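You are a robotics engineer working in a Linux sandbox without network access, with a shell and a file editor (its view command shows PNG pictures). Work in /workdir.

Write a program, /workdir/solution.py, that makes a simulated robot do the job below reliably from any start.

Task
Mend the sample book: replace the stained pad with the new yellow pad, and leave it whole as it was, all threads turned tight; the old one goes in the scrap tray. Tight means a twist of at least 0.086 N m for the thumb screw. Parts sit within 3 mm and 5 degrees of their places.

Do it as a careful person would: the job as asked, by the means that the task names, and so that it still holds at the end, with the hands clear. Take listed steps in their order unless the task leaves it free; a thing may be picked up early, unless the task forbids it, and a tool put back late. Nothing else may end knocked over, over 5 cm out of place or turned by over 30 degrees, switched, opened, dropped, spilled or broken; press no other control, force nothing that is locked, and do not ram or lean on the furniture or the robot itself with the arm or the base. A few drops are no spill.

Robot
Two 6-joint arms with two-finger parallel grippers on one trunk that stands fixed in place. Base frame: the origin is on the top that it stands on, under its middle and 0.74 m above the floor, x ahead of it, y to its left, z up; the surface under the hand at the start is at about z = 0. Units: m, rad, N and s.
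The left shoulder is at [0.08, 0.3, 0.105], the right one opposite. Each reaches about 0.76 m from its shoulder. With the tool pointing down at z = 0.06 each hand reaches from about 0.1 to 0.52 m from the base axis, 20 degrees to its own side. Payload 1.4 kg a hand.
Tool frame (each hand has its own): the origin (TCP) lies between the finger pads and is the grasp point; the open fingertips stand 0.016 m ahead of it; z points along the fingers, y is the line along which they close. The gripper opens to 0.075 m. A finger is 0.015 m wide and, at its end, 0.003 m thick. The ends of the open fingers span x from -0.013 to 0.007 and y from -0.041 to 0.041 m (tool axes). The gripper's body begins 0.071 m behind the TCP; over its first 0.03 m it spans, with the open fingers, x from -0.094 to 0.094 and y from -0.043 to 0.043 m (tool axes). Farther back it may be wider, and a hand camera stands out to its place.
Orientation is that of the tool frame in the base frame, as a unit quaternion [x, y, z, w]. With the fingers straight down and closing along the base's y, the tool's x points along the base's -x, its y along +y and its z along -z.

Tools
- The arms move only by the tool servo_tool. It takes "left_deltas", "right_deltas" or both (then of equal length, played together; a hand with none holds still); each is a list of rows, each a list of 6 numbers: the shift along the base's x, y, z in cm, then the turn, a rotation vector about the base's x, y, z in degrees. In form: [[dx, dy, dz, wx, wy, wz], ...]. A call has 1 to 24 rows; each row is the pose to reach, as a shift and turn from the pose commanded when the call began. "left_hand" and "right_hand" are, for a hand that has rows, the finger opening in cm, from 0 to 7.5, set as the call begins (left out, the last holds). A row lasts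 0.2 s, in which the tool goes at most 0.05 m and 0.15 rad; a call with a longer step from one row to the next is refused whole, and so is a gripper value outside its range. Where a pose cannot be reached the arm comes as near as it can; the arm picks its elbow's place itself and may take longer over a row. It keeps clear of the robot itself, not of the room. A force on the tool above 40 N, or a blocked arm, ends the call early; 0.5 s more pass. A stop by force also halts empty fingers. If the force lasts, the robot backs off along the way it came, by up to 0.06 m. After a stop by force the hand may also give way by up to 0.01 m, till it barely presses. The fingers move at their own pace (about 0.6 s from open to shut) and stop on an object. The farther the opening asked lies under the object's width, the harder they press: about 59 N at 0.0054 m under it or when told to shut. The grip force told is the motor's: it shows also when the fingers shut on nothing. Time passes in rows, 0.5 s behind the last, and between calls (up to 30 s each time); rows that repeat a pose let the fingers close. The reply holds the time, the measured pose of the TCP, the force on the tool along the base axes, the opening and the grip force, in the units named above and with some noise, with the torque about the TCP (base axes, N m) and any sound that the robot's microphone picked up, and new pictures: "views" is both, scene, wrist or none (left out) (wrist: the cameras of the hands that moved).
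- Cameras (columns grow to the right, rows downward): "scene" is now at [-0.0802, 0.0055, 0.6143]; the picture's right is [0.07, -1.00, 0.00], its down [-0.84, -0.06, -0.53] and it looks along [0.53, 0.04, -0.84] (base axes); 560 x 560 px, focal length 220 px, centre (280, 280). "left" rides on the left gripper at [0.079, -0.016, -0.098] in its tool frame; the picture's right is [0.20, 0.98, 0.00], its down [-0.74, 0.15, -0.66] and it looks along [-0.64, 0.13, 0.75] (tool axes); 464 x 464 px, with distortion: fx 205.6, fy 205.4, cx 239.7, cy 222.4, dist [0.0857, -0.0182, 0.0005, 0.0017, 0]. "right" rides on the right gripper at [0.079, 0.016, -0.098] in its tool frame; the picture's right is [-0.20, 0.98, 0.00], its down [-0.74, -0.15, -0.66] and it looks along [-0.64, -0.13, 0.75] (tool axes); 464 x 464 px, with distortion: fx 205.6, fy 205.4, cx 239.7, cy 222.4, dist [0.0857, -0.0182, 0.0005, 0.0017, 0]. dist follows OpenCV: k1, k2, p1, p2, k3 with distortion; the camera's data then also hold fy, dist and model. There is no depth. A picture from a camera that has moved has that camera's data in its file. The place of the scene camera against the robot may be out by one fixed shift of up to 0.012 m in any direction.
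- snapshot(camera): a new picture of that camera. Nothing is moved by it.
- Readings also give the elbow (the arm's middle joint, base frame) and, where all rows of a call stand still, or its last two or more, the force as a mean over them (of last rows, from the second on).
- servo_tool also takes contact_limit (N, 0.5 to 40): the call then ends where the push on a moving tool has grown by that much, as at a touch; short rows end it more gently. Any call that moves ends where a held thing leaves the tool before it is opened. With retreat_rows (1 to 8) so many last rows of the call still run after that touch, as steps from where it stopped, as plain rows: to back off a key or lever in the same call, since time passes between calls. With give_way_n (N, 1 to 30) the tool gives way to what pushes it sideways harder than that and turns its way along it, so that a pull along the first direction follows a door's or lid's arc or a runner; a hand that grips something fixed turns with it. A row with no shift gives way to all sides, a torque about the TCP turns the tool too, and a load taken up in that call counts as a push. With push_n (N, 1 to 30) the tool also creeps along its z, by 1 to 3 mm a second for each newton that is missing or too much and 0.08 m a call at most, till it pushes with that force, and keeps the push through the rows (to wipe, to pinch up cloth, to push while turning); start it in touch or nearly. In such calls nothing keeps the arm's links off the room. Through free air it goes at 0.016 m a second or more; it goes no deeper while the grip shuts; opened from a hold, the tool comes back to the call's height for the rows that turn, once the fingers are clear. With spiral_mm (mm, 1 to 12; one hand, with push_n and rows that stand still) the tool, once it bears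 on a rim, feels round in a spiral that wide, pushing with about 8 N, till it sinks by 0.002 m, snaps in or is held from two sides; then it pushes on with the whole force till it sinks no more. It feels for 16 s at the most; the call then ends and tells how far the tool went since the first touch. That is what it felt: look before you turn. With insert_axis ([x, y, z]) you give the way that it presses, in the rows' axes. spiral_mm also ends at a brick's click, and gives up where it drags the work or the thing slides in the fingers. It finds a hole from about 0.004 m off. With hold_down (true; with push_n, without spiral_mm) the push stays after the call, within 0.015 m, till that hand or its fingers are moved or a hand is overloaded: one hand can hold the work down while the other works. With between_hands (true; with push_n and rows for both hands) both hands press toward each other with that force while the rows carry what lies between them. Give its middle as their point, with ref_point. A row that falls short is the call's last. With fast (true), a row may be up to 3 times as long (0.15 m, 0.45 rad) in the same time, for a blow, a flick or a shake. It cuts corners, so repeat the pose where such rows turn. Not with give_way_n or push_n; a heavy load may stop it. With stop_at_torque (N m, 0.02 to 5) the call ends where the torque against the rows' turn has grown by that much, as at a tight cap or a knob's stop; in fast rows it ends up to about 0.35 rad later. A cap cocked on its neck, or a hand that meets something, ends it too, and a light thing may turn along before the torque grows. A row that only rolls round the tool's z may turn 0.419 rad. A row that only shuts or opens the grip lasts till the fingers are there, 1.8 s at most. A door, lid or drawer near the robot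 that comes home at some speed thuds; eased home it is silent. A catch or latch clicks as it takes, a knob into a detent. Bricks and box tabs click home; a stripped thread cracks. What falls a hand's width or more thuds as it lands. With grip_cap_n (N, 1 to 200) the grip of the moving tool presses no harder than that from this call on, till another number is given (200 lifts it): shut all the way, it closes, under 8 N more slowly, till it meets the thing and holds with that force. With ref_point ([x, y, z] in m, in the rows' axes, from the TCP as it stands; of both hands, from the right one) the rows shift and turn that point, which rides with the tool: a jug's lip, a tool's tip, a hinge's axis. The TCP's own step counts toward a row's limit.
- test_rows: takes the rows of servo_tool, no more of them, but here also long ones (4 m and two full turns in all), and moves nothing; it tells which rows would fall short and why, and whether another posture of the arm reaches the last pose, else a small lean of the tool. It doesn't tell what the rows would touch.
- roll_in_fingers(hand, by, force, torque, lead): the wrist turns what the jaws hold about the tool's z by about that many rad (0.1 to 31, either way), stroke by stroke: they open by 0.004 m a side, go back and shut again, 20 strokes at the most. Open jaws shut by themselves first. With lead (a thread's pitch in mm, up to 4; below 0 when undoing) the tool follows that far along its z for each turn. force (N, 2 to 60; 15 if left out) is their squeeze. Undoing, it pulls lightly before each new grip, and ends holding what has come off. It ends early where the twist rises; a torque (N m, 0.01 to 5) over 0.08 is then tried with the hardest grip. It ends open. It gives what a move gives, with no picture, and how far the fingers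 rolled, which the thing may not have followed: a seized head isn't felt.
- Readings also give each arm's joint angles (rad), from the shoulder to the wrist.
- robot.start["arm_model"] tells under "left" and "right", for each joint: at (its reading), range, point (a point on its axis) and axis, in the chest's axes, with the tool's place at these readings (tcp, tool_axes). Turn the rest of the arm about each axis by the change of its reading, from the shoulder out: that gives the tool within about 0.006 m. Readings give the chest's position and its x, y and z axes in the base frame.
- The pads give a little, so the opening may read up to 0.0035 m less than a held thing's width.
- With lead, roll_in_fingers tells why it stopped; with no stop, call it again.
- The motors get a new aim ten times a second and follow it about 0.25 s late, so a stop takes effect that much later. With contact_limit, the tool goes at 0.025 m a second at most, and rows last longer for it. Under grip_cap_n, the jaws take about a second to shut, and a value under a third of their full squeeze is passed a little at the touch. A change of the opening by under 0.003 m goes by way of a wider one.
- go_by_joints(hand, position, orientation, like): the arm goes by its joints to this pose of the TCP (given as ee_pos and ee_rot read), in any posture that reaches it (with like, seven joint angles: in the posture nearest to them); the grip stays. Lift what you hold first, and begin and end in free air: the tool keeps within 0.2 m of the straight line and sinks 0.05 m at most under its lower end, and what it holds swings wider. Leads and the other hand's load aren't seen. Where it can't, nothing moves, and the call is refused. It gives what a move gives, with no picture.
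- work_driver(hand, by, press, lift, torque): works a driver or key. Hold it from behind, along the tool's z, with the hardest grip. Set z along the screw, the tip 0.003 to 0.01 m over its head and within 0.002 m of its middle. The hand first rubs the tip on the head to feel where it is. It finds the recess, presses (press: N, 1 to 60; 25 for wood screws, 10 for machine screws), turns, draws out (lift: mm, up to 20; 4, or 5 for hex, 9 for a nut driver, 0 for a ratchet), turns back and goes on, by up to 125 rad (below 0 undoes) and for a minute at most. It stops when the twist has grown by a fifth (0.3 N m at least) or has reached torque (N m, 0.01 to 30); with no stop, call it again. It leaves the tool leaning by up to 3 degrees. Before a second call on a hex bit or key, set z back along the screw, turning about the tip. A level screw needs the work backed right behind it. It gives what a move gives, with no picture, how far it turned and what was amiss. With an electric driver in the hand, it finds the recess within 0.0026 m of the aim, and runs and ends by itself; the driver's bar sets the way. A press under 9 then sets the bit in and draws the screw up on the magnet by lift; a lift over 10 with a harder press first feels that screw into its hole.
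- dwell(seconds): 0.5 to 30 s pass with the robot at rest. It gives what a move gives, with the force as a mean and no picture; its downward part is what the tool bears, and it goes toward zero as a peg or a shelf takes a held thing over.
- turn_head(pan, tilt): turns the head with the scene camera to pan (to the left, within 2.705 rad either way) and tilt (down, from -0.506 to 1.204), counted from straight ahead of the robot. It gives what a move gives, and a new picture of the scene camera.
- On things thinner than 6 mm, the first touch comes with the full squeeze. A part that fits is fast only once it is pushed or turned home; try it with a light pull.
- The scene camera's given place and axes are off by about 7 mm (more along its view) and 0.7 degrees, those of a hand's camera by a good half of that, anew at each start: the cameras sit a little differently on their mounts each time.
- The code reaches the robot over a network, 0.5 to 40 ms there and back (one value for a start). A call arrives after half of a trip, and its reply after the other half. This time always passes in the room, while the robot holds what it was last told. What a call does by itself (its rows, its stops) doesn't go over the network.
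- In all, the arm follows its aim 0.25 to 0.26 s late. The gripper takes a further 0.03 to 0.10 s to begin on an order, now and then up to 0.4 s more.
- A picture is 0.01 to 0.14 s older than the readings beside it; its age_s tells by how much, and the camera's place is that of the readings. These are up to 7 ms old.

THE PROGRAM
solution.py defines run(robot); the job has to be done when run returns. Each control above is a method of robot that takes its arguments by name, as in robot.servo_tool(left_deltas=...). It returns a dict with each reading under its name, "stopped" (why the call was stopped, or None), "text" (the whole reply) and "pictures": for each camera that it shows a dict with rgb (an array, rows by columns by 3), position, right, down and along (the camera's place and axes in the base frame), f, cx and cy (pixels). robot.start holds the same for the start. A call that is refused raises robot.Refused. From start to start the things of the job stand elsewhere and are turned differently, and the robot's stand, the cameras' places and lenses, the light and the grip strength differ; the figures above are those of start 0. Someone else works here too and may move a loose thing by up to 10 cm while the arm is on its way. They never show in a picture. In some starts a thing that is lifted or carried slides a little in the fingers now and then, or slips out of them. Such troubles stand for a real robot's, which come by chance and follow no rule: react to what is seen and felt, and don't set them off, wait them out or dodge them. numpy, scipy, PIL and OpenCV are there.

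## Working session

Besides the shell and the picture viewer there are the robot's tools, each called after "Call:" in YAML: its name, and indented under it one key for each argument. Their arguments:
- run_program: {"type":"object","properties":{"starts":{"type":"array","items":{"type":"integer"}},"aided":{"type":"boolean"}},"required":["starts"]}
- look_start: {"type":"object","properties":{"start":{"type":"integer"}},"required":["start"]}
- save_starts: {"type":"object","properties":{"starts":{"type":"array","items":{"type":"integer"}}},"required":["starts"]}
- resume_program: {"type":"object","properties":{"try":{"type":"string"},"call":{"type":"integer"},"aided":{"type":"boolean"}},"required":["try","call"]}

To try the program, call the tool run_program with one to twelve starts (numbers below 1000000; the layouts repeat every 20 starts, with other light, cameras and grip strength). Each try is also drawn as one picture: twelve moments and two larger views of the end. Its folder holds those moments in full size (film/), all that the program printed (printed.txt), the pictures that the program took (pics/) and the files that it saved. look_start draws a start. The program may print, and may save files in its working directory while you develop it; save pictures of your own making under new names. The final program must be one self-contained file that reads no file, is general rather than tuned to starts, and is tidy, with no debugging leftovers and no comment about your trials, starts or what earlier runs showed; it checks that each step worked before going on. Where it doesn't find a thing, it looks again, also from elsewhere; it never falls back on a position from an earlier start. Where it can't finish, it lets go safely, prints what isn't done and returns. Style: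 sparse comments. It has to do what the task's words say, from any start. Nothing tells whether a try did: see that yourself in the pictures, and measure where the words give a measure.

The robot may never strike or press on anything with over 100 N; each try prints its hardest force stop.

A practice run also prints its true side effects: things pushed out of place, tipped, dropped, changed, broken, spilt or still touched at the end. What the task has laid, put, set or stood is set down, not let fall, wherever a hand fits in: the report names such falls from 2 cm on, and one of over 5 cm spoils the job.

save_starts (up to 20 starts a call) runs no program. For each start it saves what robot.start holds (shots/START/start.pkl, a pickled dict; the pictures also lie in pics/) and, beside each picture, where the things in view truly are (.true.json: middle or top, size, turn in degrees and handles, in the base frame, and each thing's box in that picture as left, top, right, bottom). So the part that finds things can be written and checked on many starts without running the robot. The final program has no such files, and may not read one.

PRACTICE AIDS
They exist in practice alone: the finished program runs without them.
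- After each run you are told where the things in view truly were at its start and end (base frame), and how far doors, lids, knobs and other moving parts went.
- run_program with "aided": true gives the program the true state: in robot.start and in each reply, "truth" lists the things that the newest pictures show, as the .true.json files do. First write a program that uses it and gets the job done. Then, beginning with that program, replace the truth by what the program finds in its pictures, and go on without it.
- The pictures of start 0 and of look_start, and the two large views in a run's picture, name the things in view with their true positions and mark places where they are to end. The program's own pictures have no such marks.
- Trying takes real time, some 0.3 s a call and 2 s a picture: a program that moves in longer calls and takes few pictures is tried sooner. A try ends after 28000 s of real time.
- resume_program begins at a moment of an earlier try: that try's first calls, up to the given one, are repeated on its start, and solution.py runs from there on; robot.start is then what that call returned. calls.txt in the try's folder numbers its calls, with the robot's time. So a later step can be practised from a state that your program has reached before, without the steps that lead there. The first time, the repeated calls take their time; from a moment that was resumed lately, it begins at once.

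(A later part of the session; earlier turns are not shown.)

```bash
cd /workdir; cat src/c_vision.py
```

```text
from b_model import *
# ---------------------------------------------------------------- seeing

# how far an edge is sought, and the misfit that counts as usual (px), stage by stage
NEAR = ((3, 0.8), (2, 0.5), (1.5, 0.35))
WIDE = ((8, 3), (5, 1.5)) + NEAR
FAR = ((24, 6), (20, 5), (12, 3)) + WIDE


class View:
    def __init__(self, picture):
        self.rgb = picture['rgb'].astype(np.float32)
        self.shade = shade(cv2.GaussianBlur(self.rgb, (0, 0), 0.8))
        self.size = np.array(self.rgb.shape[1::-1])
        self.f = np.array([picture['f'], picture.get('fy', picture['f'])])
        self.centre = np.array([picture['cx'], picture['cy']]) - 0.5
        self.dist = np.array(picture.get('dist', np.zeros(5)), float)
        axes = np.array([picture['right'], picture['down'], picture['along']]).T
        self.pose = self.told = frame(Rotation.from_matrix(axes).as_matrix(), picture['position'])

    def bend(self, p):
        k1, k2, p1, p2, k3 = self.dist
        x, y = p[..., 0], p[..., 1]
        r = np.minimum(x * x + y * y, 3.5)
        g = 1 + r * (k1 + r * (k2 + r * k3))
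        return np.stack([x * g + 2 * p1 * x * y + p2 * (r + 2 * x * x),
                         y * g + p1 * (r + 2 * y * y) + 2 * p2 * x * y], -1)

    def pixel(self, X):
        Y = (X - self.pose[:3, 3]) @ self.pose[:3, :3]
        return self.bend(Y[..., :2] / np.maximum(Y[..., 2:], 1e-3)) * self.f + self.centre

    def ray(self, uv):
        want = (uv - self.centre) / self.f
        p = want.copy()
        for _ in range(8):
            p += 0.9 * (want - self.bend(p))
        d = np.concatenate([p, np.ones_like(p[..., :1])], -1) @ self.pose[:3, :3].T
        return d / np.linalg.norm(d, axis=-1, keepdims=True)

    def inside(self, uv, rim=4):
        return ((uv > rim) & (uv < self.size - 1 - rim)).all(-1)

    def normals(self, X, along):
        t = self.pixel(X + 0.01 * along) - self.pixel(X)
        return t[:, ::-1] * [-1, 1] / (np.linalg.norm(t, axis=1)[:, None] + 1e-12)


def sample(image, uv):
    n = uv.size // 2
    grid = np.zeros((n // 1000 + 1, 1000, 2), np.float32)
    grid.reshape(-1, 2)[:n] = uv.reshape(-1, 2)
    out = cv2.remap(image, grid, None, cv2.INTER_LINEAR, borderMode=cv2.BORDER_REPLICATE)
    return out.reshape(-1, 3)[:n].reshape(*uv.shape[:-1], 3)


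def pick(edges, which):
    return {key: value[which] for key, value in edges.items()}


def cast(eye, rays, bodies):
    """Depth, stuff and surface normal of the model along these rays."""
    shape, rays = rays.shape[:-1], rays.reshape(-1, 3)
    depth, stuff, facing = np.full(len(rays), np.inf), np.full(len(rays), -1), np.zeros((len(rays), 3))
    for body in bodies:
        R = body.pose[:3, :3]
        origin, local = carry(inv(body.pose), eye), rays @ R
        for solid in body.solids:
            t, face = solid.hit(origin, local)
            m = t < depth
            depth[m], stuff[m], facing[m] = t[m], solid.stuff, solid.planes[face[m], :3] @ R.T
    return depth.reshape(shape), stuff.reshape(shape), facing.reshape(*shape, 3)


def relief(bodies):
    """Gives a function that tells by how much points clear the tops of the bodies."""
    rays = grid(400, 500, 2) - 50 * UP
    rays /= np.linalg.norm(rays, axis=1)[:, None]
    top = (50 + cast(50 * UP, rays, bodies)[0] * rays[:, 2]).reshape(501, 401)

    def room(pose, points):
        X = carry(pose, points)
        column, row = (X[:, :2] / MM / 2 + [200.5, 250.5]).astype(int).clip(0, [400, 500]).T
        return X[:, 2] - top[row, column]
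    return room


def outline(view, bodies, wanted, step=3., margin=2.5):
    """Points on the visible outlines of the wanted bodies, step pixels apart, with the stuff on either side."""
    parts = []
    for k, body in enumerate(wanted):
        eye = carry(inv(body.pose), view.pose[:3, 3])
        for solid in (s for s in body.solids if s.trust):
            front = (solid.planes[:, :3] @ eye + solid.planes[:, 3] > 0)[solid.sides]
            m = (front.sum(1) == 1)[solid.edge]
            parts.append((carry(body.pose, solid.points[m]), solid.runs[m] @ body.pose[:3, :3].T,
                          np.full(m.sum(), k), np.full(m.sum(), solid.trust), np.full(m.sum(), solid.stuff),
                          40 * len(parts) + solid.group[m]))
    E = dict(zip(('X', 'along', 'body', 'trust', 'own', 'edge'), map(np.concatenate, zip(*parts))))
    E['uv'] = view.pixel(E['X'])
    E = pick(E, view.inside(E['uv'], 6) & ((E['X'] - view.pose[:3, 3]) @ view.pose[:3, 2] > 0.02))
    way = np.linalg.norm(view.pixel(E['X'] + E['along']) - E['uv'], axis=1).cumsum()
    E = pick(E, np.diff(way // step, prepend=0) > 0)
    E['n'] = view.normals(E['X'], E['along'])
    across = np.array([-margin, -0.3, 0.3, margin])[:, None]
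    depth, stuff, facing = cast(view.pose[:3, 3], view.ray(E['uv'][:, None] + across * E['n'][:, None]), bodies)
    E['sides'] = stuff[:, 1:3]
    E['clean'] = ((facing[:, [0, 3]] * facing[:, [1, 2]]).sum(-1) > 0.7).all(1)
    ok = (stuff[:, 0] == stuff[:, 1]) & (stuff[:, 2] == stuff[:, 3]) & (stuff[:, 1] != stuff[:, 2])
    nearer = np.linalg.norm(E['X'] - view.pose[:3, 3], axis=1)[:, None] - depth[:, 1:3]
    ok &= (nearer < np.where(E['sides'] == E['own'][:, None], 12, 3) * MM).all(1)
    ok &= (E['sides'] == E['own'][:, None]).any(1) & ((stuff >= 0) & (stuff != STUFF['hand'])).all(1)
    return pick(E, ok)


def seek(view, E, reach):
    """How far along its normal each edge point is found in the picture (px), and how clearly."""
    tangent = E['n'][:, None, ::-1] * [1, -1]
    want = SHADES[E['sides'][:, 1]] - SHADES[E['sides'][:, 0]]
    want /= (want ** 2).sum(1)[:, None]

    def profile(offsets):
        uv = E['uv'][:, None] + offsets[..., None] * E['n'][:, None]
        return sum(sample(view.rgb, uv + k * tangent) for k in (-1, 0, 1)) / 3

    s = np.arange(-reach - 1.5, reach + 1.51, 0.5)
    level = (shade(profile(s[None])) * want[:, None]).sum(-1)
    rise = (level[:, 6:] - level[:, :-6]).clip(0, 1)
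    best = (rise * np.exp(-0.5 * (s[3:-3] / (reach + 1)) ** 2)).argmax(1)
    offset, rise = s[3:-3][best], rise[np.arange(len(best)), best]
    if reach > 3:
        return offset, rise * (rise > 0.3)
    for _ in range(3):
        rgb = profile(offset[:, None] + np.arange(-2.5, 2.51, 0.5))
        light = rgb ** 2.2
        a, b = light[:, :2].mean(1)[:, None], light[:, -2:].mean(1)[:, None]
        mix = ((light - a) * (b - a)).sum(-1) / (((b - a) ** 2).sum(-1) + 1e-6)
        step = (0.5 - mix[:, 1:-1]).sum(1) * 0.5
        offset = offset + step.clip(-1, 1)
    a, b = rgb[:, :2].mean(1), rgb[:, -2:].mean(1)
    good = (((shade(b) - shade(a)) * want).sum(1) > 0.3) & (np.abs(step) < 0.3)
    good &= (np.abs(mix - 0.5).max(1) < 1) & (np.abs(offset) < reach + 0.5)
    return offset, good * (np.linalg.norm(b - a, axis=1) / 50).clip(0, 1) * np.where(E['clean'], 1, 0.4)


def slopes(view, E, pivot):
    """Change of each edge point along its normal for a small shift, and turn about pivot, of what it lies on."""
    G = np.stack([((view.pixel(E['X'] + 1e-5 * a) - E['uv']) * E['n']).sum(1) / 1e-5 for a in np.eye(3)], 1)
    return np.hstack([G, np.cross(E['X'] - pivot, G)])


def solve(J, r, weight, info, pull, scale):
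    """Robust least squares with a prior; gives the step, its covariance and what is left."""
    d = np.zeros(J.shape[1])
    for k in np.geomspace(4, 1, 8):
        Jw = J.T * (weight / (1 + ((r - J @ d) / (scale * k)) ** 2) ** 2 / (2 * scale) ** 2)
        H = Jw @ J + info
        d = np.linalg.solve(H, Jw @ r + info @ pull)
    return d, np.linalg.inv(H), r - J @ d


def agreement(view, E, uv, normals):
    """How well the colours beside the edge points would suit the model if the points lay at uv."""
    want = SHADES[E['sides'][:, 1]] - SHADES[E['sides'][:, 0]]
    got = sample(view.shade, uv + 2 * normals) - sample(view.shade, uv - 2 * normals)
    return ((1 - ((got - want) ** 2).sum(-1) / (want ** 2).sum(1)).clip(0, 1) * view.inside(uv)).mean(-1)


def thin(E, most):
    return pick(E, slice(None, None, len(E['X']) // most + 1))


def swing_camera(view, bodies, wanted, turn):
    """Tries turns of the camera up to this angle and keeps the one that suits the picture best."""
    E = thin(outline(view, bodies, wanted, 6), 300)
    if len(E['X']) < 10:
        return
    eye, R = view.pose[:3, 3], view.pose[:3, :3]
    steps = np.arange(-turn, turn + 1e-6, 0.015)
    turns = [rot(R @ [a, b, c]) for a in steps for b in steps for c in np.arange(-0.6 * turn, 0.61 * turn, 0.03)]
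    score = agreement(view, E, view.pixel((E['X'] - eye) @ np.array(turns) + eye), E['n'])
    view.pose = frame(turns[score.argmax()] @ R, eye)


def fit(view, cov, bodies, wanted, riding=(), swing=0., stages=WIDE):
    """Fits the camera, and those wanted bodies that have a covariance, to the picture.

    riding are the bodies that move with the camera. Returns how well the result suits the picture."""
    loose = [b for b in wanted if b.cov is not None]
    start, priors = view.pose, [b.pose for b in loose]
    links = np.eye(6 + 6 * len(loose))
    for i, b in enumerate(loose):
        if b.holder in loose:
            k = loose.index(b.holder)
            links[6 * i + 6:6 * i + 12, 6 * k + 6:6 * k + 12] = lever(b.pose[:3, 3] - b.holder.pose[:3, 3])
    info = np.linalg.inv(links @ block_diag(cov, *[b.cov for b in loose]) @ links.T)

    def ride(before):
        step = view.pose @ inv(before)
        for b in riding:
            b.pose = step @ b.pose
        priors[:] = [step @ p if b in riding else p for b, p in zip(loose, priors)]

    if swing:
        swing_camera(view, bodies, [b for b in wanted if b not in riding], swing)
        ride(start)
    for reach, scale in stages:
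        E = outline(view, bodies, wanted, 5 if reach > 2 else 3, 0.7 * reach if reach > 8 else 2.5)
        r, weight = seek(view, E, reach)
        alike = np.bincount(E['edge'], weight, 1)[E['edge']]
        J = np.zeros((len(r), len(info)))
        J[:, :6] = -slopes(view, E, view.pose[:3, 3]) * ~np.array([b in riding for b in wanted])[E['body'], None]
        for i, b in enumerate(loose):
            m = E['body'] == wanted.index(b)
            J[m, 6 * i + 6:6 * i + 12] = slopes(view, pick(E, m), b.pose[:3, 3])
        pull = np.concatenate([gap(start, view.pose)] + [gap(p, b.pose) for p, b in zip(priors, loose)])
        d, post, left = solve(J, r, 2 * weight * E['trust'] / (1 + alike / max(4, 2 * reach)), info, pull, scale)
        for i, b in enumerate(loose):
            b.pose = moved(b.pose, d[6 * i + 6:6 * i + 12])
        before, view.pose = view.pose, moved(view.pose, d[:6])
        ride(before)
    found = (weight > 0) & (np.abs(left) < 1)
    view.edges = dict(E, found=found, left=left)  # dev
    for k, b in enumerate(wanted):
        m, across = E['body'] == k, np.abs(E['along'] @ b.pose[:3, :2]).argmax(1) == 0
        shares = [1.5 * found[part].mean() for part in (m & across, m & ~across) if part.sum() > 12]
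        b.seen = min([found[m].sum() / max(m.sum(), 1), *shares])
        b.shown = m.sum()  # dev
    fixed = ~np.array([b in riding for b in wanted])[E['body']]
    view.seen = max(found[m].sum() / (m.sum() + 5) for m in (fixed, E['body'] == 0))
    view.cov, alike = post[:6, :6], np.bincount(E['edge'], minlength=1)[E['edge']]
    merit = (weight > 0) * E['trust'] / (1 + (left / 0.6) ** 2) / (1 + alike / 8)
    return merit.sum() - 0.25 * (pull - d) @ info @ (pull - d)


def best_fit(view, bodies, wanted, riding, ways):
    """Fits in each way (handicap, covariance, swing, stages), keeps the best result and tells which that was."""
    def state():
        return [dict(vars(x)) for x in (view, *bodies)]

    def restore(saved):
        for x, values in zip((view, *bodies), saved):
            vars(x).update(values)

    start, merits, states = state(), [], []
    for handicap, cov, swing, stages in ways:
        restore(start)
        merits.append(fit(view, cov, bodies, wanted, riding, swing, stages) - handicap)
        states.append(state())
    restore(states[np.argmax(merits)])
    view.merits = merits  # dev
    return np.argmax(merits)


def far_edge(view, bodies, screw, axis):
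    """Shifts a held screw along the axis to suit the far edge of its head, which no shadow blurs."""
    for reach in (5, 3, 2):
        E = outline(view, bodies, [screw], 1.)
        E = pick(E, (E['X'] - carry(screw.pose, screw.middle)) @ axis < -7 * MM)
        if len(E['X']) < 5:
            return
        r, weight = seek(view, E, reach)
        shifts = (r / (slopes(view, E, np.zeros(3))[:, :3] @ axis))[weight > 0]
        if len(shifts) < 5:
            return
        screw.pose = frame(p=axis * np.median(shifts)) @ screw.pose


def find_bore(view, mouth):
    """Where the dark bore of a post shows, as a shift in the pose that its mouth should have; None if it does not."""
    turns, shifts = np.arange(16) * np.pi / 8, grid(2, 2, 0.1)
    spokes = np.c_[np.cos(turns), np.sin(turns), 0 * turns] * MM
    bore, rim = (sample(view.rgb, view.pixel(carry(mouth, shifts[:, None] + r * spokes)))[..., :2].sum(-1) + 10
                 for r in (1.4, 2.5))
    rise = np.log(rim / bore)
    score = np.tanh(rise / 0.2).mean(1) + 2 * np.minimum(rise[:, :8], rise[:, 8:]).clip(-1, 0.4).mean(1)
    return shifts[score > score.max() - 0.05].mean(0) if score.max() > 0.7 else None


def finger_edges(view, opening):
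    X, along = [], []
    for side in (-1, 1):
        for a, b, n in FINGER_EDGES:
            a, b = ((np.array(p) * MM + [0, opening / 2, 0]) * [1, side, 1] for p in (a, b))
            X.append(a + (np.arange(n)[:, None] + 1) / (n + 1) * (b - a))
            along.append(np.tile(side * (b - a), (n, 1)))
    X, along = np.vstack(X), np.vstack(along)
    return dict(X=X, uv=view.pixel(X), n=view.normals(X, along), clean=np.ones(len(X), bool),
                sides=np.tile([STUFF['hand'], STUFF['air']], (len(X), 1)))


def find_mount(shots, told):
    """The hand camera's true pose in the tool frame, from pictures of the empty fingers and their openings."""
    poses = [view.pose for view, _ in shots]
    shifts = np.mgrid[-18:19, -18:19].reshape(2, -1).T
    score = 0
    for view, opening in shots:
        view.pose = told
        E = finger_edges(view, opening)
        uv = E['uv'] + shifts[:, None]
        rise = sample(view.shade, uv + 1.5 * E['n']) - sample(view.shade, uv - 1.5 * E['n'])
        score = score + rise[..., 2].clip(-0.1, 0.12).mean(1)
    mount = told @ frame(p=np.r_[-shifts[score.argmax()] * 0.125 / view.f, 0])
    info = np.zeros((7, 7))
    info[:6, :6], info[6, 6] = np.linalg.inv(spread(3.5, 0.3)), 0.15 ** -2
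    for reach, scale in ((5, 2), (4, 1.5), (3, 1), (2, 0.5), (2, 0.3), (1.5, 0.25)):
        parts = []
        for view, opening in shots:
            view.pose = mount
            E = finger_edges(view, opening)
            parts.append((np.c_[-slopes(view, E, mount[:3, 3]), np.ones(len(E['X']))], *seek(view, E, reach)))
        J, r, weight = map(np.concatenate, zip(*parts))
        mount = moved(mount, solve(J, r, weight, info, np.r_[gap(told, mount), 0], scale)[0][:6])
    for (view, _), pose in zip(shots, poses):
        view.pose = pose
    return mount


def sweep(view, backdrop, bodies, poses, shifts):
    """Tries the bodies at each pose with each shift; gives (score, pose) of the best shift for each pose."""
    keep, found = [b.pose for b in bodies], []
    for pose in poses:
        for b, p in zip(bodies, keep):
            b.pose = pose @ inv(keep[0]) @ p
        E = thin(outline(view, backdrop + bodies, bodies, 3), 150)
        if len(E['X']) > 5:
            score = agreement(view, E, view.pixel(E['X'] + shifts[:, None]), E['n'])
            found.append((score.max(), frame(p=shifts[score.argmax()]) @ pose))
    for b, p in zip(bodies, keep):
        b.pose = p
    return sorted(found, key=lambda f: -f[0])


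class Clue:
    """How much each pixel of a picture has a thing's colour where the other bodies have not, from -1 to 1."""

    def __init__(self, view, others, thing):
        self.view, self.thing, self.own = view, thing, thing.solids[0].stuff
        rays = view.ray(np.dstack(np.meshgrid(*map(np.arange, view.size))).astype(float))
        depth, behind, _ = cast(view.pose[:3, 3], rays, others)
        self.spots = view.pose[:3, 3] + rays * np.minimum(depth, 9)[..., None]
        board = np.vstack([view.shade[behind == STUFF['board']], SHADES[STUFF['board']]])
        red, yellow, light = np.moveaxis(view.shade - np.percentile(board, [30, 30, 80], 0).diagonal(), -1, 0)
        fade = (0.11 - light).clip(0.1)         # colours pale toward the brightness of the lit board
        if self.own == STUFF['red']:
            proof, alike = ((red - yellow / 2) / fade - 0.8) / 0.3, ['red']
        else:
            proof = np.minimum(yellow / fade - np.where(behind == STUFF['table'], 2.5, 1.9), red / fade + 0.3) / 0.5
            alike = ['yellow', 'brass', 'punch']
        blind = np.isin(behind, [-1, STUFF['hand'], *(STUFF[name] for name in alike)])
        self.proof = proof.clip(-1, 1) * (cv2.dilate(blind.astype(np.uint8), np.ones((3, 3))) == 0)

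    def evidence(self, pose):
        """The pixels that the thing would cover at this pose."""
        corners = [carry(pose, solid.corners) for solid in self.thing.solids]
        shapes = [cv2.convexHull((self.view.pixel(X).clip(-500, 1000) * 16).astype(np.int32)) for X in corners]
        ends = np.vstack(shapes)[:, 0] // 16
        (x0, y0), (x1, y1) = ends.min(0).clip(0, self.view.size - 1), (ends.max(0) + 2).clip(1, self.view.size)
        mask = np.zeros((y1 - y0, x1 - x0), np.uint8)
        for solid, shape in zip(self.thing.solids, shapes):
            cv2.fillConvexPoly(mask, shape - np.int32([x0, y0]) * 16, int(solid.stuff == self.own), shift=4)
        in_front = self.spots[y0:y1, x0:x1, 2] > corners[0][:, 2].max()
        return self.proof[y0:y1, x0:x1][(mask > 0) & ~in_front]


def settle(thing, pose, room):
    """The pose in which the thing comes to rest from this one."""
    for limit in (0.2, 0.2, 0.1, 0.05):
        middle = frame(p=carry(pose, thing.middle))
        x, y, _ = carry(inv(middle) @ pose, thing.skin).T
        dz, *turn = linprog([1, 0, 0], -np.c_[np.ones(len(x)), y, -x], room(pose, thing.skin),
                            bounds=[(None, None), (-limit, limit), (-limit, limit)]).x
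        pose = middle @ frame(rot([*turn, 0]), UP * dz) @ inv(middle) @ pose
    return pose


def hunt(clues, thing, room, places, luck):
    """The pose that covers most of the thing's colour: one of the places, or one that lies on the other bodies."""
    if isinstance(thing, Screw):
        rocking, attitudes = 0.4, [(0, 180), (0, 0), *product(range(0, 360, 20), (25, 51, 90))]
    else:
        rocking, attitudes = 0.2, product(range(-70, 71, 10), (0,))
    attitudes = [rot(UP * yaw * DEG) @ rot([0, tip * DEG, 0]) for yaw, tip in attitudes]

    def worth(pose):
        return sum(clue.evidence(pose).sum() for clue in clues)

    def rated(R, middle):
        pose = frame(R, middle - R @ thing.middle)
        pose = raised(pose, -room(pose, thing.skin).min())
        unsteady = -0.995 < R[2, 2] < -0.35
        return worth(pose) * (1 - 8 * carry(pose, thing.middle)[2]) * (1 - 0.1 * unsteady), pose

    def climb(found, size, rocking):
        for _ in range(12):
            d = luck.normal(size=5) * size * (luck.random(5) < 0.6)
            R, middle = found[1][:3, :3], carry(found[1], thing.middle)
            other = rated(rot(d[2:] * [rocking, rocking, 0.4]) @ R, middle + np.r_[d[:2], 0] * thing.width / 3)
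            found = other if other[0] > found[0] else found
        return found

    def best(found, count):
        return sorted(found, key=lambda f: -f[0])[:count]

    spots = np.vstack([clue.spots[cv2.erode(clue.proof, np.ones((3, 3))) > 0.5] for clue in clues])
    spots = spots[np.linalg.norm(spots - thing.pose[:3, 3], axis=1) < 0.3]
    if not len(spots):
        return None
    found = best([rated(attitudes[k % len(attitudes)], spot) for k, spot in enumerate(luck.choice(spots, 700))], 8)
    for size in (1, 0.7, 0.5):
        found = best([climb(f, size, rocking) for f in found], 8)
    found += [climb(climb(rated(R, carry(found[0][1], thing.middle)), 0.4, 0), 0.25, 0) for R in attitudes]
    for size, keep in zip(np.geomspace(0.5, 0.04, 20), np.geomspace(24, 3, 20).astype(int)):
        found = [climb(f, size, rocking) for f in best(found, keep)]
    rivals = [(worth(pose), pose) for _, pose in found]
    rivals += [(1.04 * worth(pose), pose) for pose in (settle(thing, pose, room) for _, pose in found)]
    rivals += [(1.06 * worth(frame(p=shift) @ pose), pose) for pose in places for shift in grid(2, 2, 1)]
    return best(rivals, 1)[0][1]
```

```bash
cd /workdir; cat src/d_arm.py src/e_world.py
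```

```text
from c_vision import *
# ---------------------------------------------------------------- moving

JOINTS, SHOULDER = [0, 1, 3, 4, 5, 6], np.eye(6)[1]
FRICTION = np.array([7, 19, 17, 13, 15, 13]) * 1e-3     # rad by which each joint trails its command
DROOP = np.array([0, 3, 3.5, 0, 0, 0]) * 1e-3           # rad by which it rests below its command
PULSE = np.array([9, 35, 23, 14, 17, 16]) * 1e-3        # rad of a one-row pulse at which it breaks loose
COARSE = np.array([75, 60, 150, 18, 18, 18])            # per rad: how much rather the other joints make a correction
PLAY = 0.003                                            # rad of backlash to either side, at a guess
TIP = 17 * MM
OFFSETS, FOOTING, SAG, BACKLASH, MOUNT = slice(0, 6), slice(6, 12), slice(12, 16), slice(16, 22), slice(22, 28)


class Trouble(Exception):
    pass


class Chain:
    """The arm's kinematics as the motors read them, in the base frame."""

    def __init__(self, start, hand):
        model = start['arm_model'][hand]
        chest = frame(np.array(start['chest axes']).T, start['chest position'])
        self.rest = np.array(model['at'])[JOINTS]
        self.low, self.high = np.array(model['range'])[JOINTS].T
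        self.points = carry(chest, np.array(model['point'])[JOINTS])
        axes = np.array(model['axis'])[JOINTS] @ chest[:3, :3].T
        self.axes = axes / np.linalg.norm(axes, axis=1)[:, None]
        self.tool = chest @ frame(Rotation.from_matrix(np.array(model['tool_axes']).T).as_matrix(), model['tcp'])

    def forward(self, q):
        T, axes, points = np.eye(4), np.zeros((6, 3)), np.zeros((6, 3))
        for j, (axis, point, turn) in enumerate(zip(self.axes, self.points, q - self.rest)):
            axes[j], points[j] = T[:3, :3] @ axis, carry(T, point)
            R = rot(axis * turn)
            T = T @ frame(R, point - R @ point)
        T = T @ self.tool
        return T, np.vstack([np.cross(axes, T[:3, 3] - points).T, axes.T])

    def margin(self, q):
        return -1. if q is None else min((q - self.low).min(), (self.high - q).min())

    def inside(self, q, margin):
        return np.clip(q, self.low + margin, self.high - margin)


class Arm:
    """One arm. error holds what pictures have taught about it, in the parts that the slices above name."""

    def __init__(self, job, name):
        self.job, self.name, self.side = job, name, 1 if name == 'left' else -1
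        self.chain = Chain(job.robot.start, name)
        self.q = self.held = self.grip = self.span = None
        self.away = True
        self.route, self.shots = [], []
        self.pulse, self.slack = np.array([PULSE, PULSE]), np.zeros(6)
        self.read(job.robot.start)
        self.aim = self.chain.forward(self.q)[0]
        self.rest_load = self.load(*self.chain.forward(self.q))
        self.finger_mount = inv(self.told) @ View(job.robot.start['pictures'][name]).told
        mount = spread(0.3, 0.35)
        mount[:3, :3] += np.outer(self.finger_mount[:3, 3], self.finger_mount[:3, 3]) * 0.012 ** 2
        self.error = np.zeros(28)
        self.error[BACKLASH.start] = PLAY
        self.cov = block_diag(np.diag((np.array([1.2, 1.5, 1.5, 2, 2, 2.5]) * DEG) ** 2),
                              spread([12, 12, 3], [0.7, 0.7, 0]), np.diag([0.05, 0.1, 0.3, 0.3]) ** 2,
                              np.diag([0.6, 0.3, 0.3, 0.3, 0.3, 0.3]) ** 2 * PLAY ** 2, mount)

    def read(self, reply):
        self.told = frame(Rotation.from_quat(reply[self.name + '_ee_rot']).as_matrix(), reply[self.name + '_ee_pos'])
        self.opening, self.squeeze = reply[self.name + '_gripper_width'], reply[self.name + '_gripper_force']
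        self.twist = reply[self.name + '_ft_torque'][2]
        q = np.array(reply[self.name + '_joint angles'])[JOINTS]
        T, J = self.chain.forward(q)
        w = np.repeat([1e4, 1.2e3], 3)
        q = q + np.linalg.lstsq(np.vstack([J * w[:, None], 2e3 * np.eye(6)]),
                                np.r_[gap(self.told, T) * w, np.zeros(6)], rcond=None)[0]
        if self.q is not None:
            step = np.abs(q - self.q)
            for a, b in zip([self.q, *self.route], [*self.route, q]):
                self.slack = (self.slack + (b - a) / PLAY).clip(-1, 1)
            self.cov[:6, :6] += np.diag((np.minimum(step, 0.002) * (step > 0.0008) + 0.008 * step) ** 2)
        self.q, self.route = q, []

    def anchor(self):
        """Commands the pose at which the arm stands, since after a stop the commanded pose is not known."""
        q = self.chain.inside(self.q, 0.02)
        self.aim = self.chain.forward(q)[0]
        self.job.call('go_by_joints', hand=self.name, position=self.aim[:3, 3].tolist(),
                      orientation=Rotation.from_matrix(self.aim[:3, :3]).as_quat().tolist(),
                      like=np.insert(q, 2, 0).tolist())

    @staticmethod
    def load(T, J):
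        return (J[2] + np.cross(J[3:].T, T[:3, :3] @ [-0.04, 0, -0.11])[:, 2])[1:5]

    def model(self, q):
        """True tool pose at these readings, with its derivatives by the joints and by the error terms."""
        load = self.load(*self.chain.forward(q)) - self.rest_load
        sag = np.r_[0, load * self.error[SAG], 0]
        T, J = self.chain.forward(q + self.error[OFFSETS] + sag - self.slack * self.error[BACKLASH])
        shoulder = frame(p=self.chain.points[0])
        footing = moved(self.job.base @ shoulder, self.error[FOOTING])
        T, J = footing @ inv(shoulder) @ T, np.kron(np.eye(2), footing[:3, :3]) @ J
        return T, J, np.hstack([J, lever(T[:3, 3] - footing[:3, 3]), J[:, 1:5] * load, -J * self.slack])

    @property
    def mount(self):
        return moved(np.eye(4), self.error[MOUNT]) @ self.finger_mount

    @property
    def tool(self):
        return self.model(self.q)[0]

    def joints_for(self, T, q=None):
        q = np.array(self.chain.rest if q is None else q)
        for _ in range(30):
            now, J, _ = self.model(q)
            miss = gap(T, now)
            if np.abs(miss).max() < 2e-5:
                return q
            d = np.linalg.solve(J.T @ J + 1e-6 * np.eye(6), J.T @ miss)
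            q += d * min(1, 0.5 / np.abs(d).max())
        return None

    def margin(self, T):
        return self.chain.margin(self.joints_for(T))

    def reaches(self, *poses):
        return all(self.margin(T) > 0.08 for T in poses)

    def bearing(self, point):
        d = point - carry(self.job.base, self.chain.points[0])
        return np.arctan2(d[1], d[0])

    def eased(self, T, q=None, margin=0.035):
        """Joints for T, leaning the tool outward as far as the reach asks for."""
        axis = rot(UP * self.bearing(T[:3, 3])) @ [0, -1, 0]
        for lean in np.arange(0, 30, 1.5) * DEG:
            found = self.joints_for(frame(rot(axis * lean) @ T[:3, :3], T[:3, 3]), q)
            if self.chain.margin(found) >= margin:
                return found
        raise Trouble(f'the {self.name} arm cannot reach its goal')

    def play(self, path, opening=None, **options):
        """Commands these joint positions in turn, as rows of servo_tool."""
        poses, pace = [self.aim], 3 if options.get('fast') else 1
        for q in path:
            T = self.chain.forward(self.chain.inside(q - DROOP, 0.01))[0]
            before, d = poses[-1], gap(T, poses[-1])
            n = int(max(np.linalg.norm(d[:3]) / 0.045, np.linalg.norm(d[3:]) / 0.14) / pace) + 1
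            poses += [moved(before, d * (k + 1) / n) for k in range(n)]
        if opening is not None:
            options[self.name + '_hand'] = round(float(np.clip(opening * 100, 0, 7.5)), 2)
        for i in range(1, len(poses), 20):
            part = poses[i:i + 20]
            options[self.name + '_deltas'] = [(gap(T, self.aim) * np.repeat([100, 1 / DEG], 3)).tolist() for T in part]
            reply = self.job.call('servo_tool', **options)
            self.aim = part[-1]
            self.check(reply)

    def check(self, reply):
        """Raises a trouble if a move was cut short or the load is gone."""
        why = reply['stopped'] or ('a row fell short' if 'short by' in reply['text'] else '')
        thing = self.held
        dropped = thing and (self.opening < self.span - 4 * MM or 'left the tool' in why)
        if dropped:
            self.held, thing.lost = None, True
        if why:
            self.anchor()
        if dropped:
            raise Trouble(f'the {thing.name} slipped out of the fingers')
        if why:
            raise Trouble(f'the {self.name} arm was stopped ({why})')

    def reach(self, q):
        """How far the tool sinks for each rad of the shoulder."""
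        return -self.chain.forward(q)[1][2, 1]

    def drag(self, q):
        """Each joint's friction as a share of its usual value; the shoulder's grows with its load."""
        return np.r_[1, np.clip(self.reach(q) / 0.35, 0.6, 1.25), np.ones(4)]

    def follow(self, path, **options):
        """Goes along a joint path, leading each joint by its friction."""
        path = np.array([self.q, *path])
        lead = 0.9 * FRICTION * self.drag(path[-1]) * np.tanh(np.diff(path, axis=0) / 0.0015)
        rows, self.route = path[1:] + lead, list(path[1:-2])
        self.play([*rows, rows[-1], path[-1]], **options)

    def line(self, T, speed=0.02):
        """A joint path that takes the tool straight to T, at about speed (m a row)."""
        start, end = self.tool, self.eased(T)
        length = max(np.linalg.norm(T[:3, 3] - start[:3, 3]), 0.2 * np.abs(end - self.q).max())
        n = int(1.5 * length / speed) + 2
        path = [self.q]
        for t in (1 - np.cos(np.pi * np.arange(1, n) / n)) / 2:
            R = self.model(self.q + t * (end - self.q))[0][:3, :3]
            path.append(self.eased(frame(R, start[:3, 3] + t * (T[:3, 3] - start[:3, 3])), path[-1], 0.01))
        return path[1:] + [end]

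    def glide(self, T, speed=0.02, **options):
        self.follow(self.line(T, speed), **options)

    def nudge(self, step):
        """Makes a small step of the joints by a short pulse, and learns how strong a pulse each needs."""
        before, way, size, drag = self.q, np.sign(step), np.abs(step).clip(0, 0.02), self.drag(self.q)
        which = (way > 0).astype(int), np.arange(6)
        self.play([before + way * (drag * self.pulse[which] + 1.2 * size), before + way * size])
        went = (self.q - before) * way
        self.pulse[which] += way ** 2 * np.where(went < 0.0005, 0.15 * PULSE, 0.5 * (size - went).clip(-0.01, 0.004))
        self.pulse = self.pulse.clip(0.3 * PULSE, 2.2 * PULSE)

    def trim(self, T, tolerance, offset=np.eye(4), tries=12):
        """Nudges the frame at offset from the tool to T; tolerance is in mm and degrees."""
        weight = 1 / (np.array(tolerance) * np.repeat([MM, DEG], 3))
        for _ in range(tries):
            tool, J, _ = self.model(self.q)
            miss = gap(T, tool @ offset) * weight
            if np.abs(miss).max() < 1:
                return True
            J = lever(tool[:3, :3] @ offset[:3, 3]) @ J * weight[:, None]
            free = np.ones(6, bool)
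            for _ in range(3):
                A = J * free
                step = np.linalg.solve(A.T @ A + np.diag(COARSE ** 2), A.T @ miss)
                ahead = np.where(step > 0, self.chain.high - self.q, self.q - self.chain.low)
                free &= (np.linalg.norm(J * step, axis=0) > 0.4) & (np.abs(step) > PULSE / 28) & (ahead > 0.02)
            if not free.any():
                break
            self.nudge(step * free)
        return False

    def press(self, depth):
        """Lowers the tool by the shoulder alone, which keeps it from straying sideways, and keeps the push."""
        lead = 1.6 * FRICTION * self.drag(self.q) * SHOULDER
        steps = np.linspace(0, depth, int(abs(depth) / (1.5 * MM)) + 2) / self.reach(self.q)
        self.play([self.q + lead + SHOULDER * step for step in [*steps, steps[-1], steps[-1]]])

    def rise(self, lift, speed=0.005, slack=MM):
        """Lifts the tool straight up by this much, or by at most slack less."""
        goal = raised(self.tool, lift)
        if lift > 5 * MM:
            self.glide(goal, speed)
        for _ in range(10):
            short = goal[2, 3] - self.tool[2, 3]
            if short > slack:
                self.nudge(-SHOULDER * short / self.reach(self.q))

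    def fingers(self, opening, **options):
        """Opens or shuts the fingers where the arm stands, and waits until they are there."""
        options[self.name + '_hand'] = round(float(min(opening * 100, 7.5)), 2)
        options[self.name + '_deltas'] = [[0] * 6]
        for _ in range(4):
            reply = self.job.call('servo_tool', **options)
            if reply['stopped']:
                self.anchor()
            if self.opening > min(opening, 0.075) - 2 * MM if opening else self.squeeze > 15:
                return

    def camera(self):
        """Expected pose of the hand's camera, and how it depends on the error terms."""
        T, _, G = self.model(self.q)
        return T @ self.mount, lever(T[:3, :3] @ self.mount[:3, 3]) @ np.hstack([G, np.kron(np.eye(2), T[:3, :3])])

    def unsettled(self):
        """The covariance of the error terms if something unforeseen has happened to the arm or the board."""
        return self.cov + np.diag(np.repeat([0, 0.5 * DEG, 2.5 * MM, 0], [3, 3, 3, 19]) ** 2)

    def learn(self, pose, cov):
        """Takes in a fitted camera pose."""
        for _ in range(2):
            expected, G = self.camera()
            S = G @ self.cov @ G.T + 1e-10 * np.eye(6)
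            K = self.cov @ G.T @ np.linalg.inv(S)
            self.error = self.error + K @ gap(pose, expected)
        self.cov = self.cov - K @ (S - cov) @ K.T
from d_arm import *
# ---------------------------------------------------------------- keeping track

STILL = spread([0.2, 0.2, 0], [0, 0, 0.12])
JOSTLED = spread([0.7, 0.7, 0], [0, 0, 0.4])
SHIFTED = spread([3, 3, 0], [0, 0, 3])
ASKEW = spread([2, 2, 3], [3, 3, 2])
SUNK = spread([0.2, 0.2, 3], [1, 1, 0])
TRUSTED = 0.4               # share of the expected edges that a picture must show for its fit to count


class World:
    def __init__(self, robot):
        self.robot, self.luck = robot, np.random.default_rng(0)
        self.board, self.book = make_board(), make_book()
        self.old, self.new = make_pad('stained pad', at(0, 0, GREEN_TOP)), make_pad('new pad', at(*RESTS[0], REST_TOP))
        self.cover, self.tray = make_cover(at(0, 0, PAD_TOP)), make_tray(at(-55, -225, BOARD_TOP))
        self.screws = [*map(Screw, ('left thumb screw', 'right thumb screw'), POSTS, PARKING)]
        sound = make_sound_pads()
        self.things = [self.old, self.new, self.cover, self.tray, *self.screws, sound]
        self.bodies = [self.board, self.book, *self.things]
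        for thing in (sound, self.old, self.cover, *self.screws):
            self.seat(thing, thing.pose)
        self.new.seat = self.old.seat
        self.base, self.overview, self.jostled = np.eye(4), None, True
        self.arms = [Arm(self, 'left'), Arm(self, 'right')]
        self.left, self.right = self.arms
        for arm in self.arms:
            self.calibrate(arm, robot.start['pictures'][arm.name])

    def known(self, but=None):
        return [body for body in self.bodies if not body.lost and body is not but]

    def call(self, control, **arguments):
        try:
            reply = getattr(self.robot, control)(**arguments)
        except self.robot.Refused as refusal:
            raise Trouble(f'{control} was refused: {refusal}') from None
        if 'left_ee_pos' in reply:
            for arm in self.arms:
                arm.read(reply)
                if arm.held:
                    arm.held.pose = arm.tool @ arm.grip
        return reply

    def find_board(self):
        picture = self.robot.start['pictures']['scene']
        for pan, dip in ((0, 1), (0.4, 0.9), (-0.4, 0.9), (None, None)):
            view = View(picture)
            found = sweep(view, [], self.bodies, [at(310, 0, 0, a * DEG) for a in range(-20, 21, 4)], grid(130, 250, 6))
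            if found:
                view.pose = inv(found[0][1]) @ view.told
                fit(view, spread(np.array([12, 12, 7]), np.array([0.7, 0.7, 3])), self.bodies, self.bodies)
                if self.board.seen > 0.45:
                    where, eye = view.told @ inv(view.pose), view.told[:3, 3]
                    ray = where[:3, 3] - eye
                    self.base = inv(frame(rot(UP * heading(where)), eye - ray * eye[2] / ray[2]))
                    self.overview = view.pose
                    return True
            if pan is not None:
                picture = self.call('turn_head', pan=pan, tilt=dip)['pictures']['scene']
        raise Trouble('the work board was not found')

    def find_tray(self, view, shifts, turns):
        """The pose near its last one at which the tray's outline best suits the picture."""
        tray = self.tray
        poses = [tray.pose @ at(0, 0, 0, turn * DEG) for turn in turns]
        score, pose = (sweep(view, [self.board], [tray], poses, shifts) or [(0, None)])[0]
        if score < 0.2:
            raise Trouble('the scrap tray was not found')
        return pose

    def calibrate(self, arm, picture):
        """Adds a picture of the empty fingers to those from which the camera's mount is found."""
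        view = View(picture)
        arm.shots.append((view, arm.opening))
        arm.finger_mount = find_mount(arm.shots, inv(arm.told) @ view.told)

    def seat(self, thing, pose):
        """Notes that a thing sits on the book's posts, at this pose in the book."""
        thing.holder, thing.seat, thing.pose = self.book, pose, self.book.pose @ pose

    def look(self, arm, loose=None, empty=False):
        """Takes a picture with the hand's camera and updates the arm, its load, the book and the loose things.

        loose gives the covariance of each body that may be off its place; empty also finds the camera's mount."""
        picture = self.call('snapshot', camera=arm.name)['pictures'][arm.name]
        if empty:
            self.calibrate(arm, picture)
        view = View(picture)
        view.pose, G = arm.camera()
        cov, wider = (G @ c @ G.T + 1e-10 * np.eye(6) for c in (arm.cov, arm.unsettled()))
        hand = make_hand(arm.tool, arm.opening, 1.2)
        hands = [hand] + [make_hand(other.tool, other.opening, 8) for other in self.arms if other is not arm]
        hidden = arm.held in (self.new, self.cover, self.old)
        self.book.cov = (None, STILL, JOSTLED)[1 + self.jostled - hidden]
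        for thing in self.things:
            thing.cov = JOSTLED
            if thing.holder is self.book:
                thing.pose, thing.cov = self.book.pose @ thing.seat, STILL
        riding = [hand]
        if arm.held:
            arm.held.pose = arm.tool @ arm.grip
            arm.held.cov = spread([1.5, 0.3, 1], [0.5, 2, 0.5], arm.tool[:3, :3]) if hidden else None
            riding.append(arm.held)
        for body, doubt in (loose or {}).items():
            body.cov = doubt
        doubt = 2.5 * np.sqrt(np.trace(cov[3:, 3:]) / 3 + np.trace(cov[:3, :3]) / 0.12)
        swing = min(doubt, 0.2) if doubt > 0.035 else 0
        ways = [(0, cov, 0, NEAR), (1, cov, swing, WIDE), (4, wider, 0, FAR)]
        poses, guess = [body.pose for body in self.bodies], view.pose
        if best_fit(view, self.known() + hands, self.known(), riding, ways) == 2 or view.seen < TRUSTED:
            arm.cov = arm.unsettled()
        view.hands = hands
        if view.seen < TRUSTED:
            view.pose, hand.pose = guess, arm.tool
            for body, pose in zip(self.bodies, poses):
                body.pose, body.seen = pose, 0.
            return view
        arm.learn(view.pose, view.cov)
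        if arm.held in self.screws and tilt(arm.held.pose) < 20 * DEG:
            back = np.cross(hand.pose[:3, 1], -UP)
            far_edge(view, self.known() + hands, arm.held, back / np.linalg.norm(back))
        if arm.held:
            arm.grip = arm.mount @ inv(view.pose) @ arm.held.pose
        self.jostled = False
        return view
```

```bash
cd /workdir; cat solution.py dev.py flow.py build.py; cat tmp/sc.py tmp/pl.py tmp/s.py tmp/n.sh
```

```text
import sys; sys.path.insert(0, '/workdir')
from flow import *
def run(robot):
    w = begin(Job, robot)
    guarded(w, lambda: flow(w))
"""development wrapper: logs calls, fits and checkpoints"""
import sys, os, pickle, time
sys.path.insert(0, '/workdir'); sys.path.insert(0, '/workdir/src')
from util import *
class Rec:
    def __init__(s, robot):
        s._r = robot; s.start = robot.start; s.Refused = robot.Refused; s.n = 0; s.truth = robot.start.get('truth'); s.t = 0
        s.log = []; s.looks = []; s.cap = 1500
    def __getattr__(s, name):
        if name.startswith('_'): raise AttributeError(name)
        def f(**kw):
            if s.n > s.cap: raise RuntimeError('call cap')
            r = getattr(s._r, name)(**kw); s.n += 1; s.t = r.get('time_s', s.t)
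            if r.get('truth'): s.truth = r['truth']
            s.log.append((s.n, name, kw, {k: v for k, v in r.items() if k != 'pictures'}))
            return r
        return f
def note(*a):
    with open('notes.txt', 'a') as f: print(*a, file=f)
def extra(r):
    return [l for l in r['text'].split('\n') if not any(l.startswith(p) for p in ('time_s', 'left_', 'right_', 'chest', 'head pan'))]
def mixin(Base):
    class Dev(Base):
        def look(self, arm, *a, **kw):
            before = arm.tool; pre = [(b.pose, b.holder and b.holder.name) for b in self.bodies]; cam, G = arm.camera(); cc = G @ arm.cov @ G.T
            v = super().look(arm, *a, **kw); R = self.robot
            R.looks.append(dict(n=R.n, arm=arm.name, png=cv2.imencode('.png', v.rgb.astype(np.uint8))[1], f=v.f, centre=v.centre, dist=v.dist, cam0=cam, cov=cc, cam=v.pose, mount=arm.mount, finger_mount=arm.finger_mount, slack=arm.slack, error=arm.error, merits=v.merits,
                                tool=arm.tool, opening=arm.opening, held=arm.held and arm.held.name, pre=pre, post=[(b.name, b.pose, b.cov, b.shown, b.seen) for b in self.bodies],
                                truth=[self.true(b) for b in self.bodies] if self.origin is not None else None))
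            os.makedirs('fit', exist_ok=True)
            cv2.imwrite(f'fit/{R.n:04d}.jpg', draw(v)[:680, :, ::-1], [1, 90])
            w = [b for b in self.bodies if (b.cov is not None or b in (self.board, self.book)) and not b.lost]
            note(R.n, 'look', arm.name[0], (arm.tool[:3, 3] * 1000).round(1), 'jump', (gap(arm.tool, before) * U).round(1), 'book', (gap(self.book.pose, np.eye(4)) * U)[[0, 1, 2, 5]].round(1), 'w%d %.2f' % (np.argmax(v.merits), v.seen), ' '.join('%s:%d/%.2f' % (b.name[:4], b.shown, b.seen) for b in w if b.shown))
            return v
        def true(self, body):
            """true pose numbers in the board frame"""
            T = self.robot.truth or []
            name = {'new pad': 'yellow pad', 'cover': 'titled cover', 'book': 'back cover', 'work board': 'grey work board'}.get(body.name, 'thumb screw' if 'screw' in body.name else body.name)
            c = [t for t in T if t['name'] == name and 'centre' in t]
            if not c: return None
            t = min(c, key=lambda t: np.linalg.norm(np.array(t['centre']) - self.origin - body.pose[:3, 3]))
            return ((np.array(t['centre']) - self.origin) * 1000).round().astype(int).tolist(), t['yaw'] + 90, t['tilt']
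        def tell(self, body):
            mid = body.pose @ [0, 0, .0025 if 'screw' in body.name else body.middle[2], 1]
            note(self.robot.n, body.name, 'est', mid[:3] * 1000, (Rotation.from_matrix(body.pose[:3, :3]).as_rotvec() * U[3:]).round(1), 'true', self.true(body))
        def hunted(self, clues, thing, pose, evidence):
            from off import wire
            if pose is None: return note(self.robot.n, 'HUNT', thing.name, 'nothing')
            keep = thing.pose; thing.pose = pose; scr = 'screw' in thing.name
            mid = (pose @ [0, 0, .0025 if scr else thing.middle[2], 1])[:3] * 1000
            note(self.robot.n, 'HUNT', thing.name, mid, 'tilt %.0f head %.0f' % (np.degrees(np.arccos(pose[2, 2].clip(-1, 1))), np.degrees(np.arctan2(pose[1, 2], pose[0, 2]) if scr else np.arctan2(pose[1, 0], pose[0, 0]))), 'ev %.0f/%d' % (np.sum(evidence), np.count_nonzero(evidence)), 'true', self.true(thing))
            ims = [wire(c.view, [thing], mid, *((30, 6) if scr else (180, 1))) for c in clues]; thing.pose = keep
            cv2.imwrite(f'hunt{self.robot.n:04d}.jpg', np.hstack(ims)[..., ::-1])
        def achieve(self, step, *a):
            import builtins
            def f(*b):
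                try: return step(*b)
                except Exception as e: note(self.robot.n, 'TROUBLE', repr(e)[:200]); raise
            return super().achieve(f, *a)
        def debug(self, tag, thing, goal):
            note(self.robot.n, tag, gap(thing.pose, goal) * U, 'true', self.true(thing))
        def save(self, tag):
            R = self.robot; self.ncalls = R.n; self.robot = None; shots = [a.shots for a in self.arms]
            for a in self.arms: a.shots = []
            cls = self.__class__; self.__class__ = Base
            pickle.dump(self, open(f'state_{tag}.pkl', 'wb'))
            self.__class__ = cls; self.robot = R
            for a, s in zip(self.arms, shots): a.shots = s
            note(R.n, 'CHECKPOINT', tag, 't=%.0f' % R.t)
    return Dev
from scipy.spatial.transform import Rotation
from a_geometry import gap
def begin(Base, robot, state=None):
    R = Rec(robot); Dev = mixin(Base)
    if state:
        w = pickle.load(open(state, 'rb')); w.__class__ = Dev; w.robot = R; R.n = getattr(w, 'ncalls', 190)
    else:
        pickle.dump(R.start, open('start.pkl', 'wb')); w = Dev(R)
        w.origin = np.array([t for t in R.truth if t['name'] == 'back cover'][0]['centre']) * [1, 1, 0] if R.truth else None
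    return w
def end(w):
    pickle.dump(w.robot.log, open('log.pkl', 'wb'))
    for k in range(0, len(w.robot.looks), 80): pickle.dump(w.robot.looks[k:k + 80], open('looks%02d.pkl' % (k // 80), 'wb'))
def guarded(w, f):
    import traceback; t0 = time.time()
    try: f()
    except Exception as e: note(traceback.format_exc()); print('FAILED', repr(e)[:150])
    note('real', round(time.time() - t0), 'sim', w.robot.t); end(w)
def resume(Base, robot, *specs):
    """specs: (run, start, tag); takes the one whose time matches"""
    import re
    def t(s): return [float(l.split('t=')[1]) for l in open(rundir(*s[:2]) + '/notes.txt') if f'CHECKPOINT {s[2]} ' in l][-1]
    s = min(specs, key=lambda s: abs(t(s) - robot.start['time_s']))
    w = begin(Base, robot, rundir(*s[:2]) + f'/state_{s[2]}.pkl'); note('resumed', s)
    return w, s[2]
from dev import *
from f_job import *
TAGS = ['board', 'begunr', 'begun', 'parkedl', 'parkedr', 'cover', 'old', 'stacked', 'covered', 'tightl', 'tightr']
def flow(w, first=None, last=None):
    steps = list(zip(TAGS, w.steps()))
    for n, st in steps[TAGS.index(first) + 1 if first else 0:TAGS.index(last) + 1 if last else None]:
        if not w.achieve(*st[1:]): print('NOT DONE', st[0]); break
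        w.save(n)
    if not last: w.finish(); note(w.robot.n, 'finished')
"""joins src/ into one file without the development hooks"""
import re, sys, glob, ast
parts = []
for f in sorted(glob.glob('/workdir/src/[a-f]_*.py')):
    s = re.sub(r'^from [a-f]_\w+ import \*\n', '', open(f).read(), flags=re.M)
    s = re.sub(r'^ *self\.(debug|save|hunted)\(.*\)\n', '', s, flags=re.M)
    s = re.sub(r'^.*  # dev\n', '', s, flags=re.M)
    parts.append(s.strip('\n'))
out = '\n\n\n'.join(parts) + '\n'
open(sys.argv[1] if len(sys.argv) > 1 else '/workdir/tmp/final.py', 'w').write(out)
for i, l in enumerate(out.split('\n')):
    if len(l) > 120: print('long', i + 1, len(l), l.strip()[:70])
tree = ast.parse(out)
loads = {n.id for n in ast.walk(tree) if isinstance(n, ast.Name) and isinstance(n.ctx, ast.Load)} | {n.attr for n in ast.walk(tree) if isinstance(n, ast.Attribute) and isinstance(n.ctx, ast.Load)}
for n in ast.walk(tree):
    name = n.name if isinstance(n, (ast.FunctionDef, ast.ClassDef)) else n.attr if isinstance(n, ast.Attribute) else None
    if name and name not in loads and name not in ('run', '__init__'): print('unused', name, n.lineno)
for top in tree.body:
    if isinstance(top, ast.Assign):
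        for n in ast.walk(top.targets[0]):
            if isinstance(n, ast.Name) and n.id not in loads: print('unused', n.id, n.lineno)
for fn in (n for n in ast.walk(tree) if isinstance(n, ast.FunctionDef)):
    ns = [n for n in ast.walk(fn) if isinstance(n, ast.Name)]
    used = {n.id for n in ns if isinstance(n.ctx, ast.Load)}
    for x in ({n.id for n in ns if isinstance(n.ctx, ast.Store)} | {a.arg for a in fn.args.args}) - used - {'_', 'self'}: print('unused local', x, fn.name)
print(len(out.split('\n')), 'lines', re.findall(r'debug|\.save|hunted|truth', out))
import sys,re; sys.path.insert(0,'/workdir')
from off import *
rows=[];keep=[]
for run in map(int,sys.argv[1:]):
  for d in sorted(glob.glob(f'/workdir/runs/{run:03d}_*'),key=lambda s:int(s.split('start')[-1])):
    s=int(d.split('start')[-1]); Ls={L['n']:L for L in looks(run,s)}; ph=None; lines=open(d+'/notes.txt').read().split('\n'); out=[]
    for i,l in enumerate(lines):
        m=re.match(r'(\d+) CHECKPOINT (\w+)',l)
        if m: ph=m[2]; n0=int(m[1]); continue
        m=re.match(r'(\d+) down ',l)
        if m and ph in('overl','overr') and n0:
            k=6 if ph=='overl' else 7
            sel=[L for n,L in Ls.items() if n0<n<int(m[1]) and L['held']]
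            e=[]
            for L in sel:
                est=(L['post'][k][1]@[0,0,.0025,1])[:3]*1e3; t=np.array(L['truth'][k][0]); ahead=-L['tool'][:3,0]*[1,1,0]; ahead/=np.linalg.norm(ahead)
                e.append([(t-est)@ahead,(t-est)@np.cross(UP,ahead),t[2]-est[2]])
            e=np.mean(e,0); L=sel[-1]; g=(inv(L['tool'])@L['post'][k][1])[:3,3]*1e3
            nxt=[x for x in lines[i:i+8] if ' turned ' in x][0]; z=int(re.search(r'true \(\[-?\d+, -?\d+, (\d+)',nxt)[1])
            out.append(f'{ph[-1]}{L["arm"][0]} {e[0]:4.1f} {e[1]:4.1f} {e[2]:4.1f} g{g[0]:4.1f},{g[2]:4.1f} {"in" if z<55 else "RIM"}'); rows.append((run,*e,z<55)); n0=0
            keep.append((run,s,k,e,sel[-1]))
    print(run,s,' | '.join(out))
R=np.array(rows)
for run in set(R[:,0]): print(run,R[R[:,0]==run,1:].mean(0),R[R[:,0]==run,1:].std(0))
pickle.dump(keep,open('tmp/held.pkl','wb'))
import sys,re,glob,numpy as np
F=[];N=[]
for run in map(int,sys.argv[1:]):
  for d in sorted(glob.glob(f'/workdir/runs/{run:03d}_*')):
    seqs=[];last=-9
    for i,l in enumerate(open(d+'/notes.txt')):
        m=re.match(r'(\d+) lifted ([\d.]+) (\S+) follows (\S+) .*true \(\[\S+ \S+ (\d+)',l)
        if not m: continue
        if i-last>2: seqs.append([])
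        last=i; seqs[-1].append((float(m[2]),float(m[4])))
    for q in seqs: (F if q[-1][1]>1.4 else N).append(' '.join(f'{a}/{b}' for a,b in q))
print('FAST',' | '.join(sorted(F,key=len)[-22:])); print(len(F),min(float(f.split('/')[-1]) for f in F))
print('FREE',' | '.join(sorted(N,key=len)[-22:])); v=[float(f.split()[0].split('/')[-1]) for f in N]; print(len(N),np.percentile(v,[0,5,50,95,100]))
import sys,re,glob
run=int(sys.argv[1])
for d in sorted(glob.glob(f'/workdir/runs/{run:03d}_*'),key=lambda s:int(s.split('start')[-1])):
    row=[]; na=0; last=0
    for l in open(d+'/notes.txt'):
        if ' above ' in l: na+=1
        m=re.match(r'(\d+) CHECKPOINT (\w+)',l)
        if m:
            row.append(f'{m[2]}:{int(m[1])-last}'+(f'/{na}' if na else '')); na=0; last=int(m[1])
    print(d.split('start')[-1].rjust(3),' '.join(row), f'+{na}' if na else '')
#!/bin/bash
# run start from to [nolooks]
d=$(ls -d runs/$(printf %03d $1)_*start$2)
awk -v a=$3 -v b=$4 '$1>=a && $1<=b' $d/notes.txt | sed 's/ work:/ /; s/ \(stai\|new \|scra\):[0-9]*\/[0-9.]*//g; s/  */ /g; s/\[ /[/g' | if [ -n "$5" ]; then grep -v " look "; else cat; fi | cut -c1-150
```

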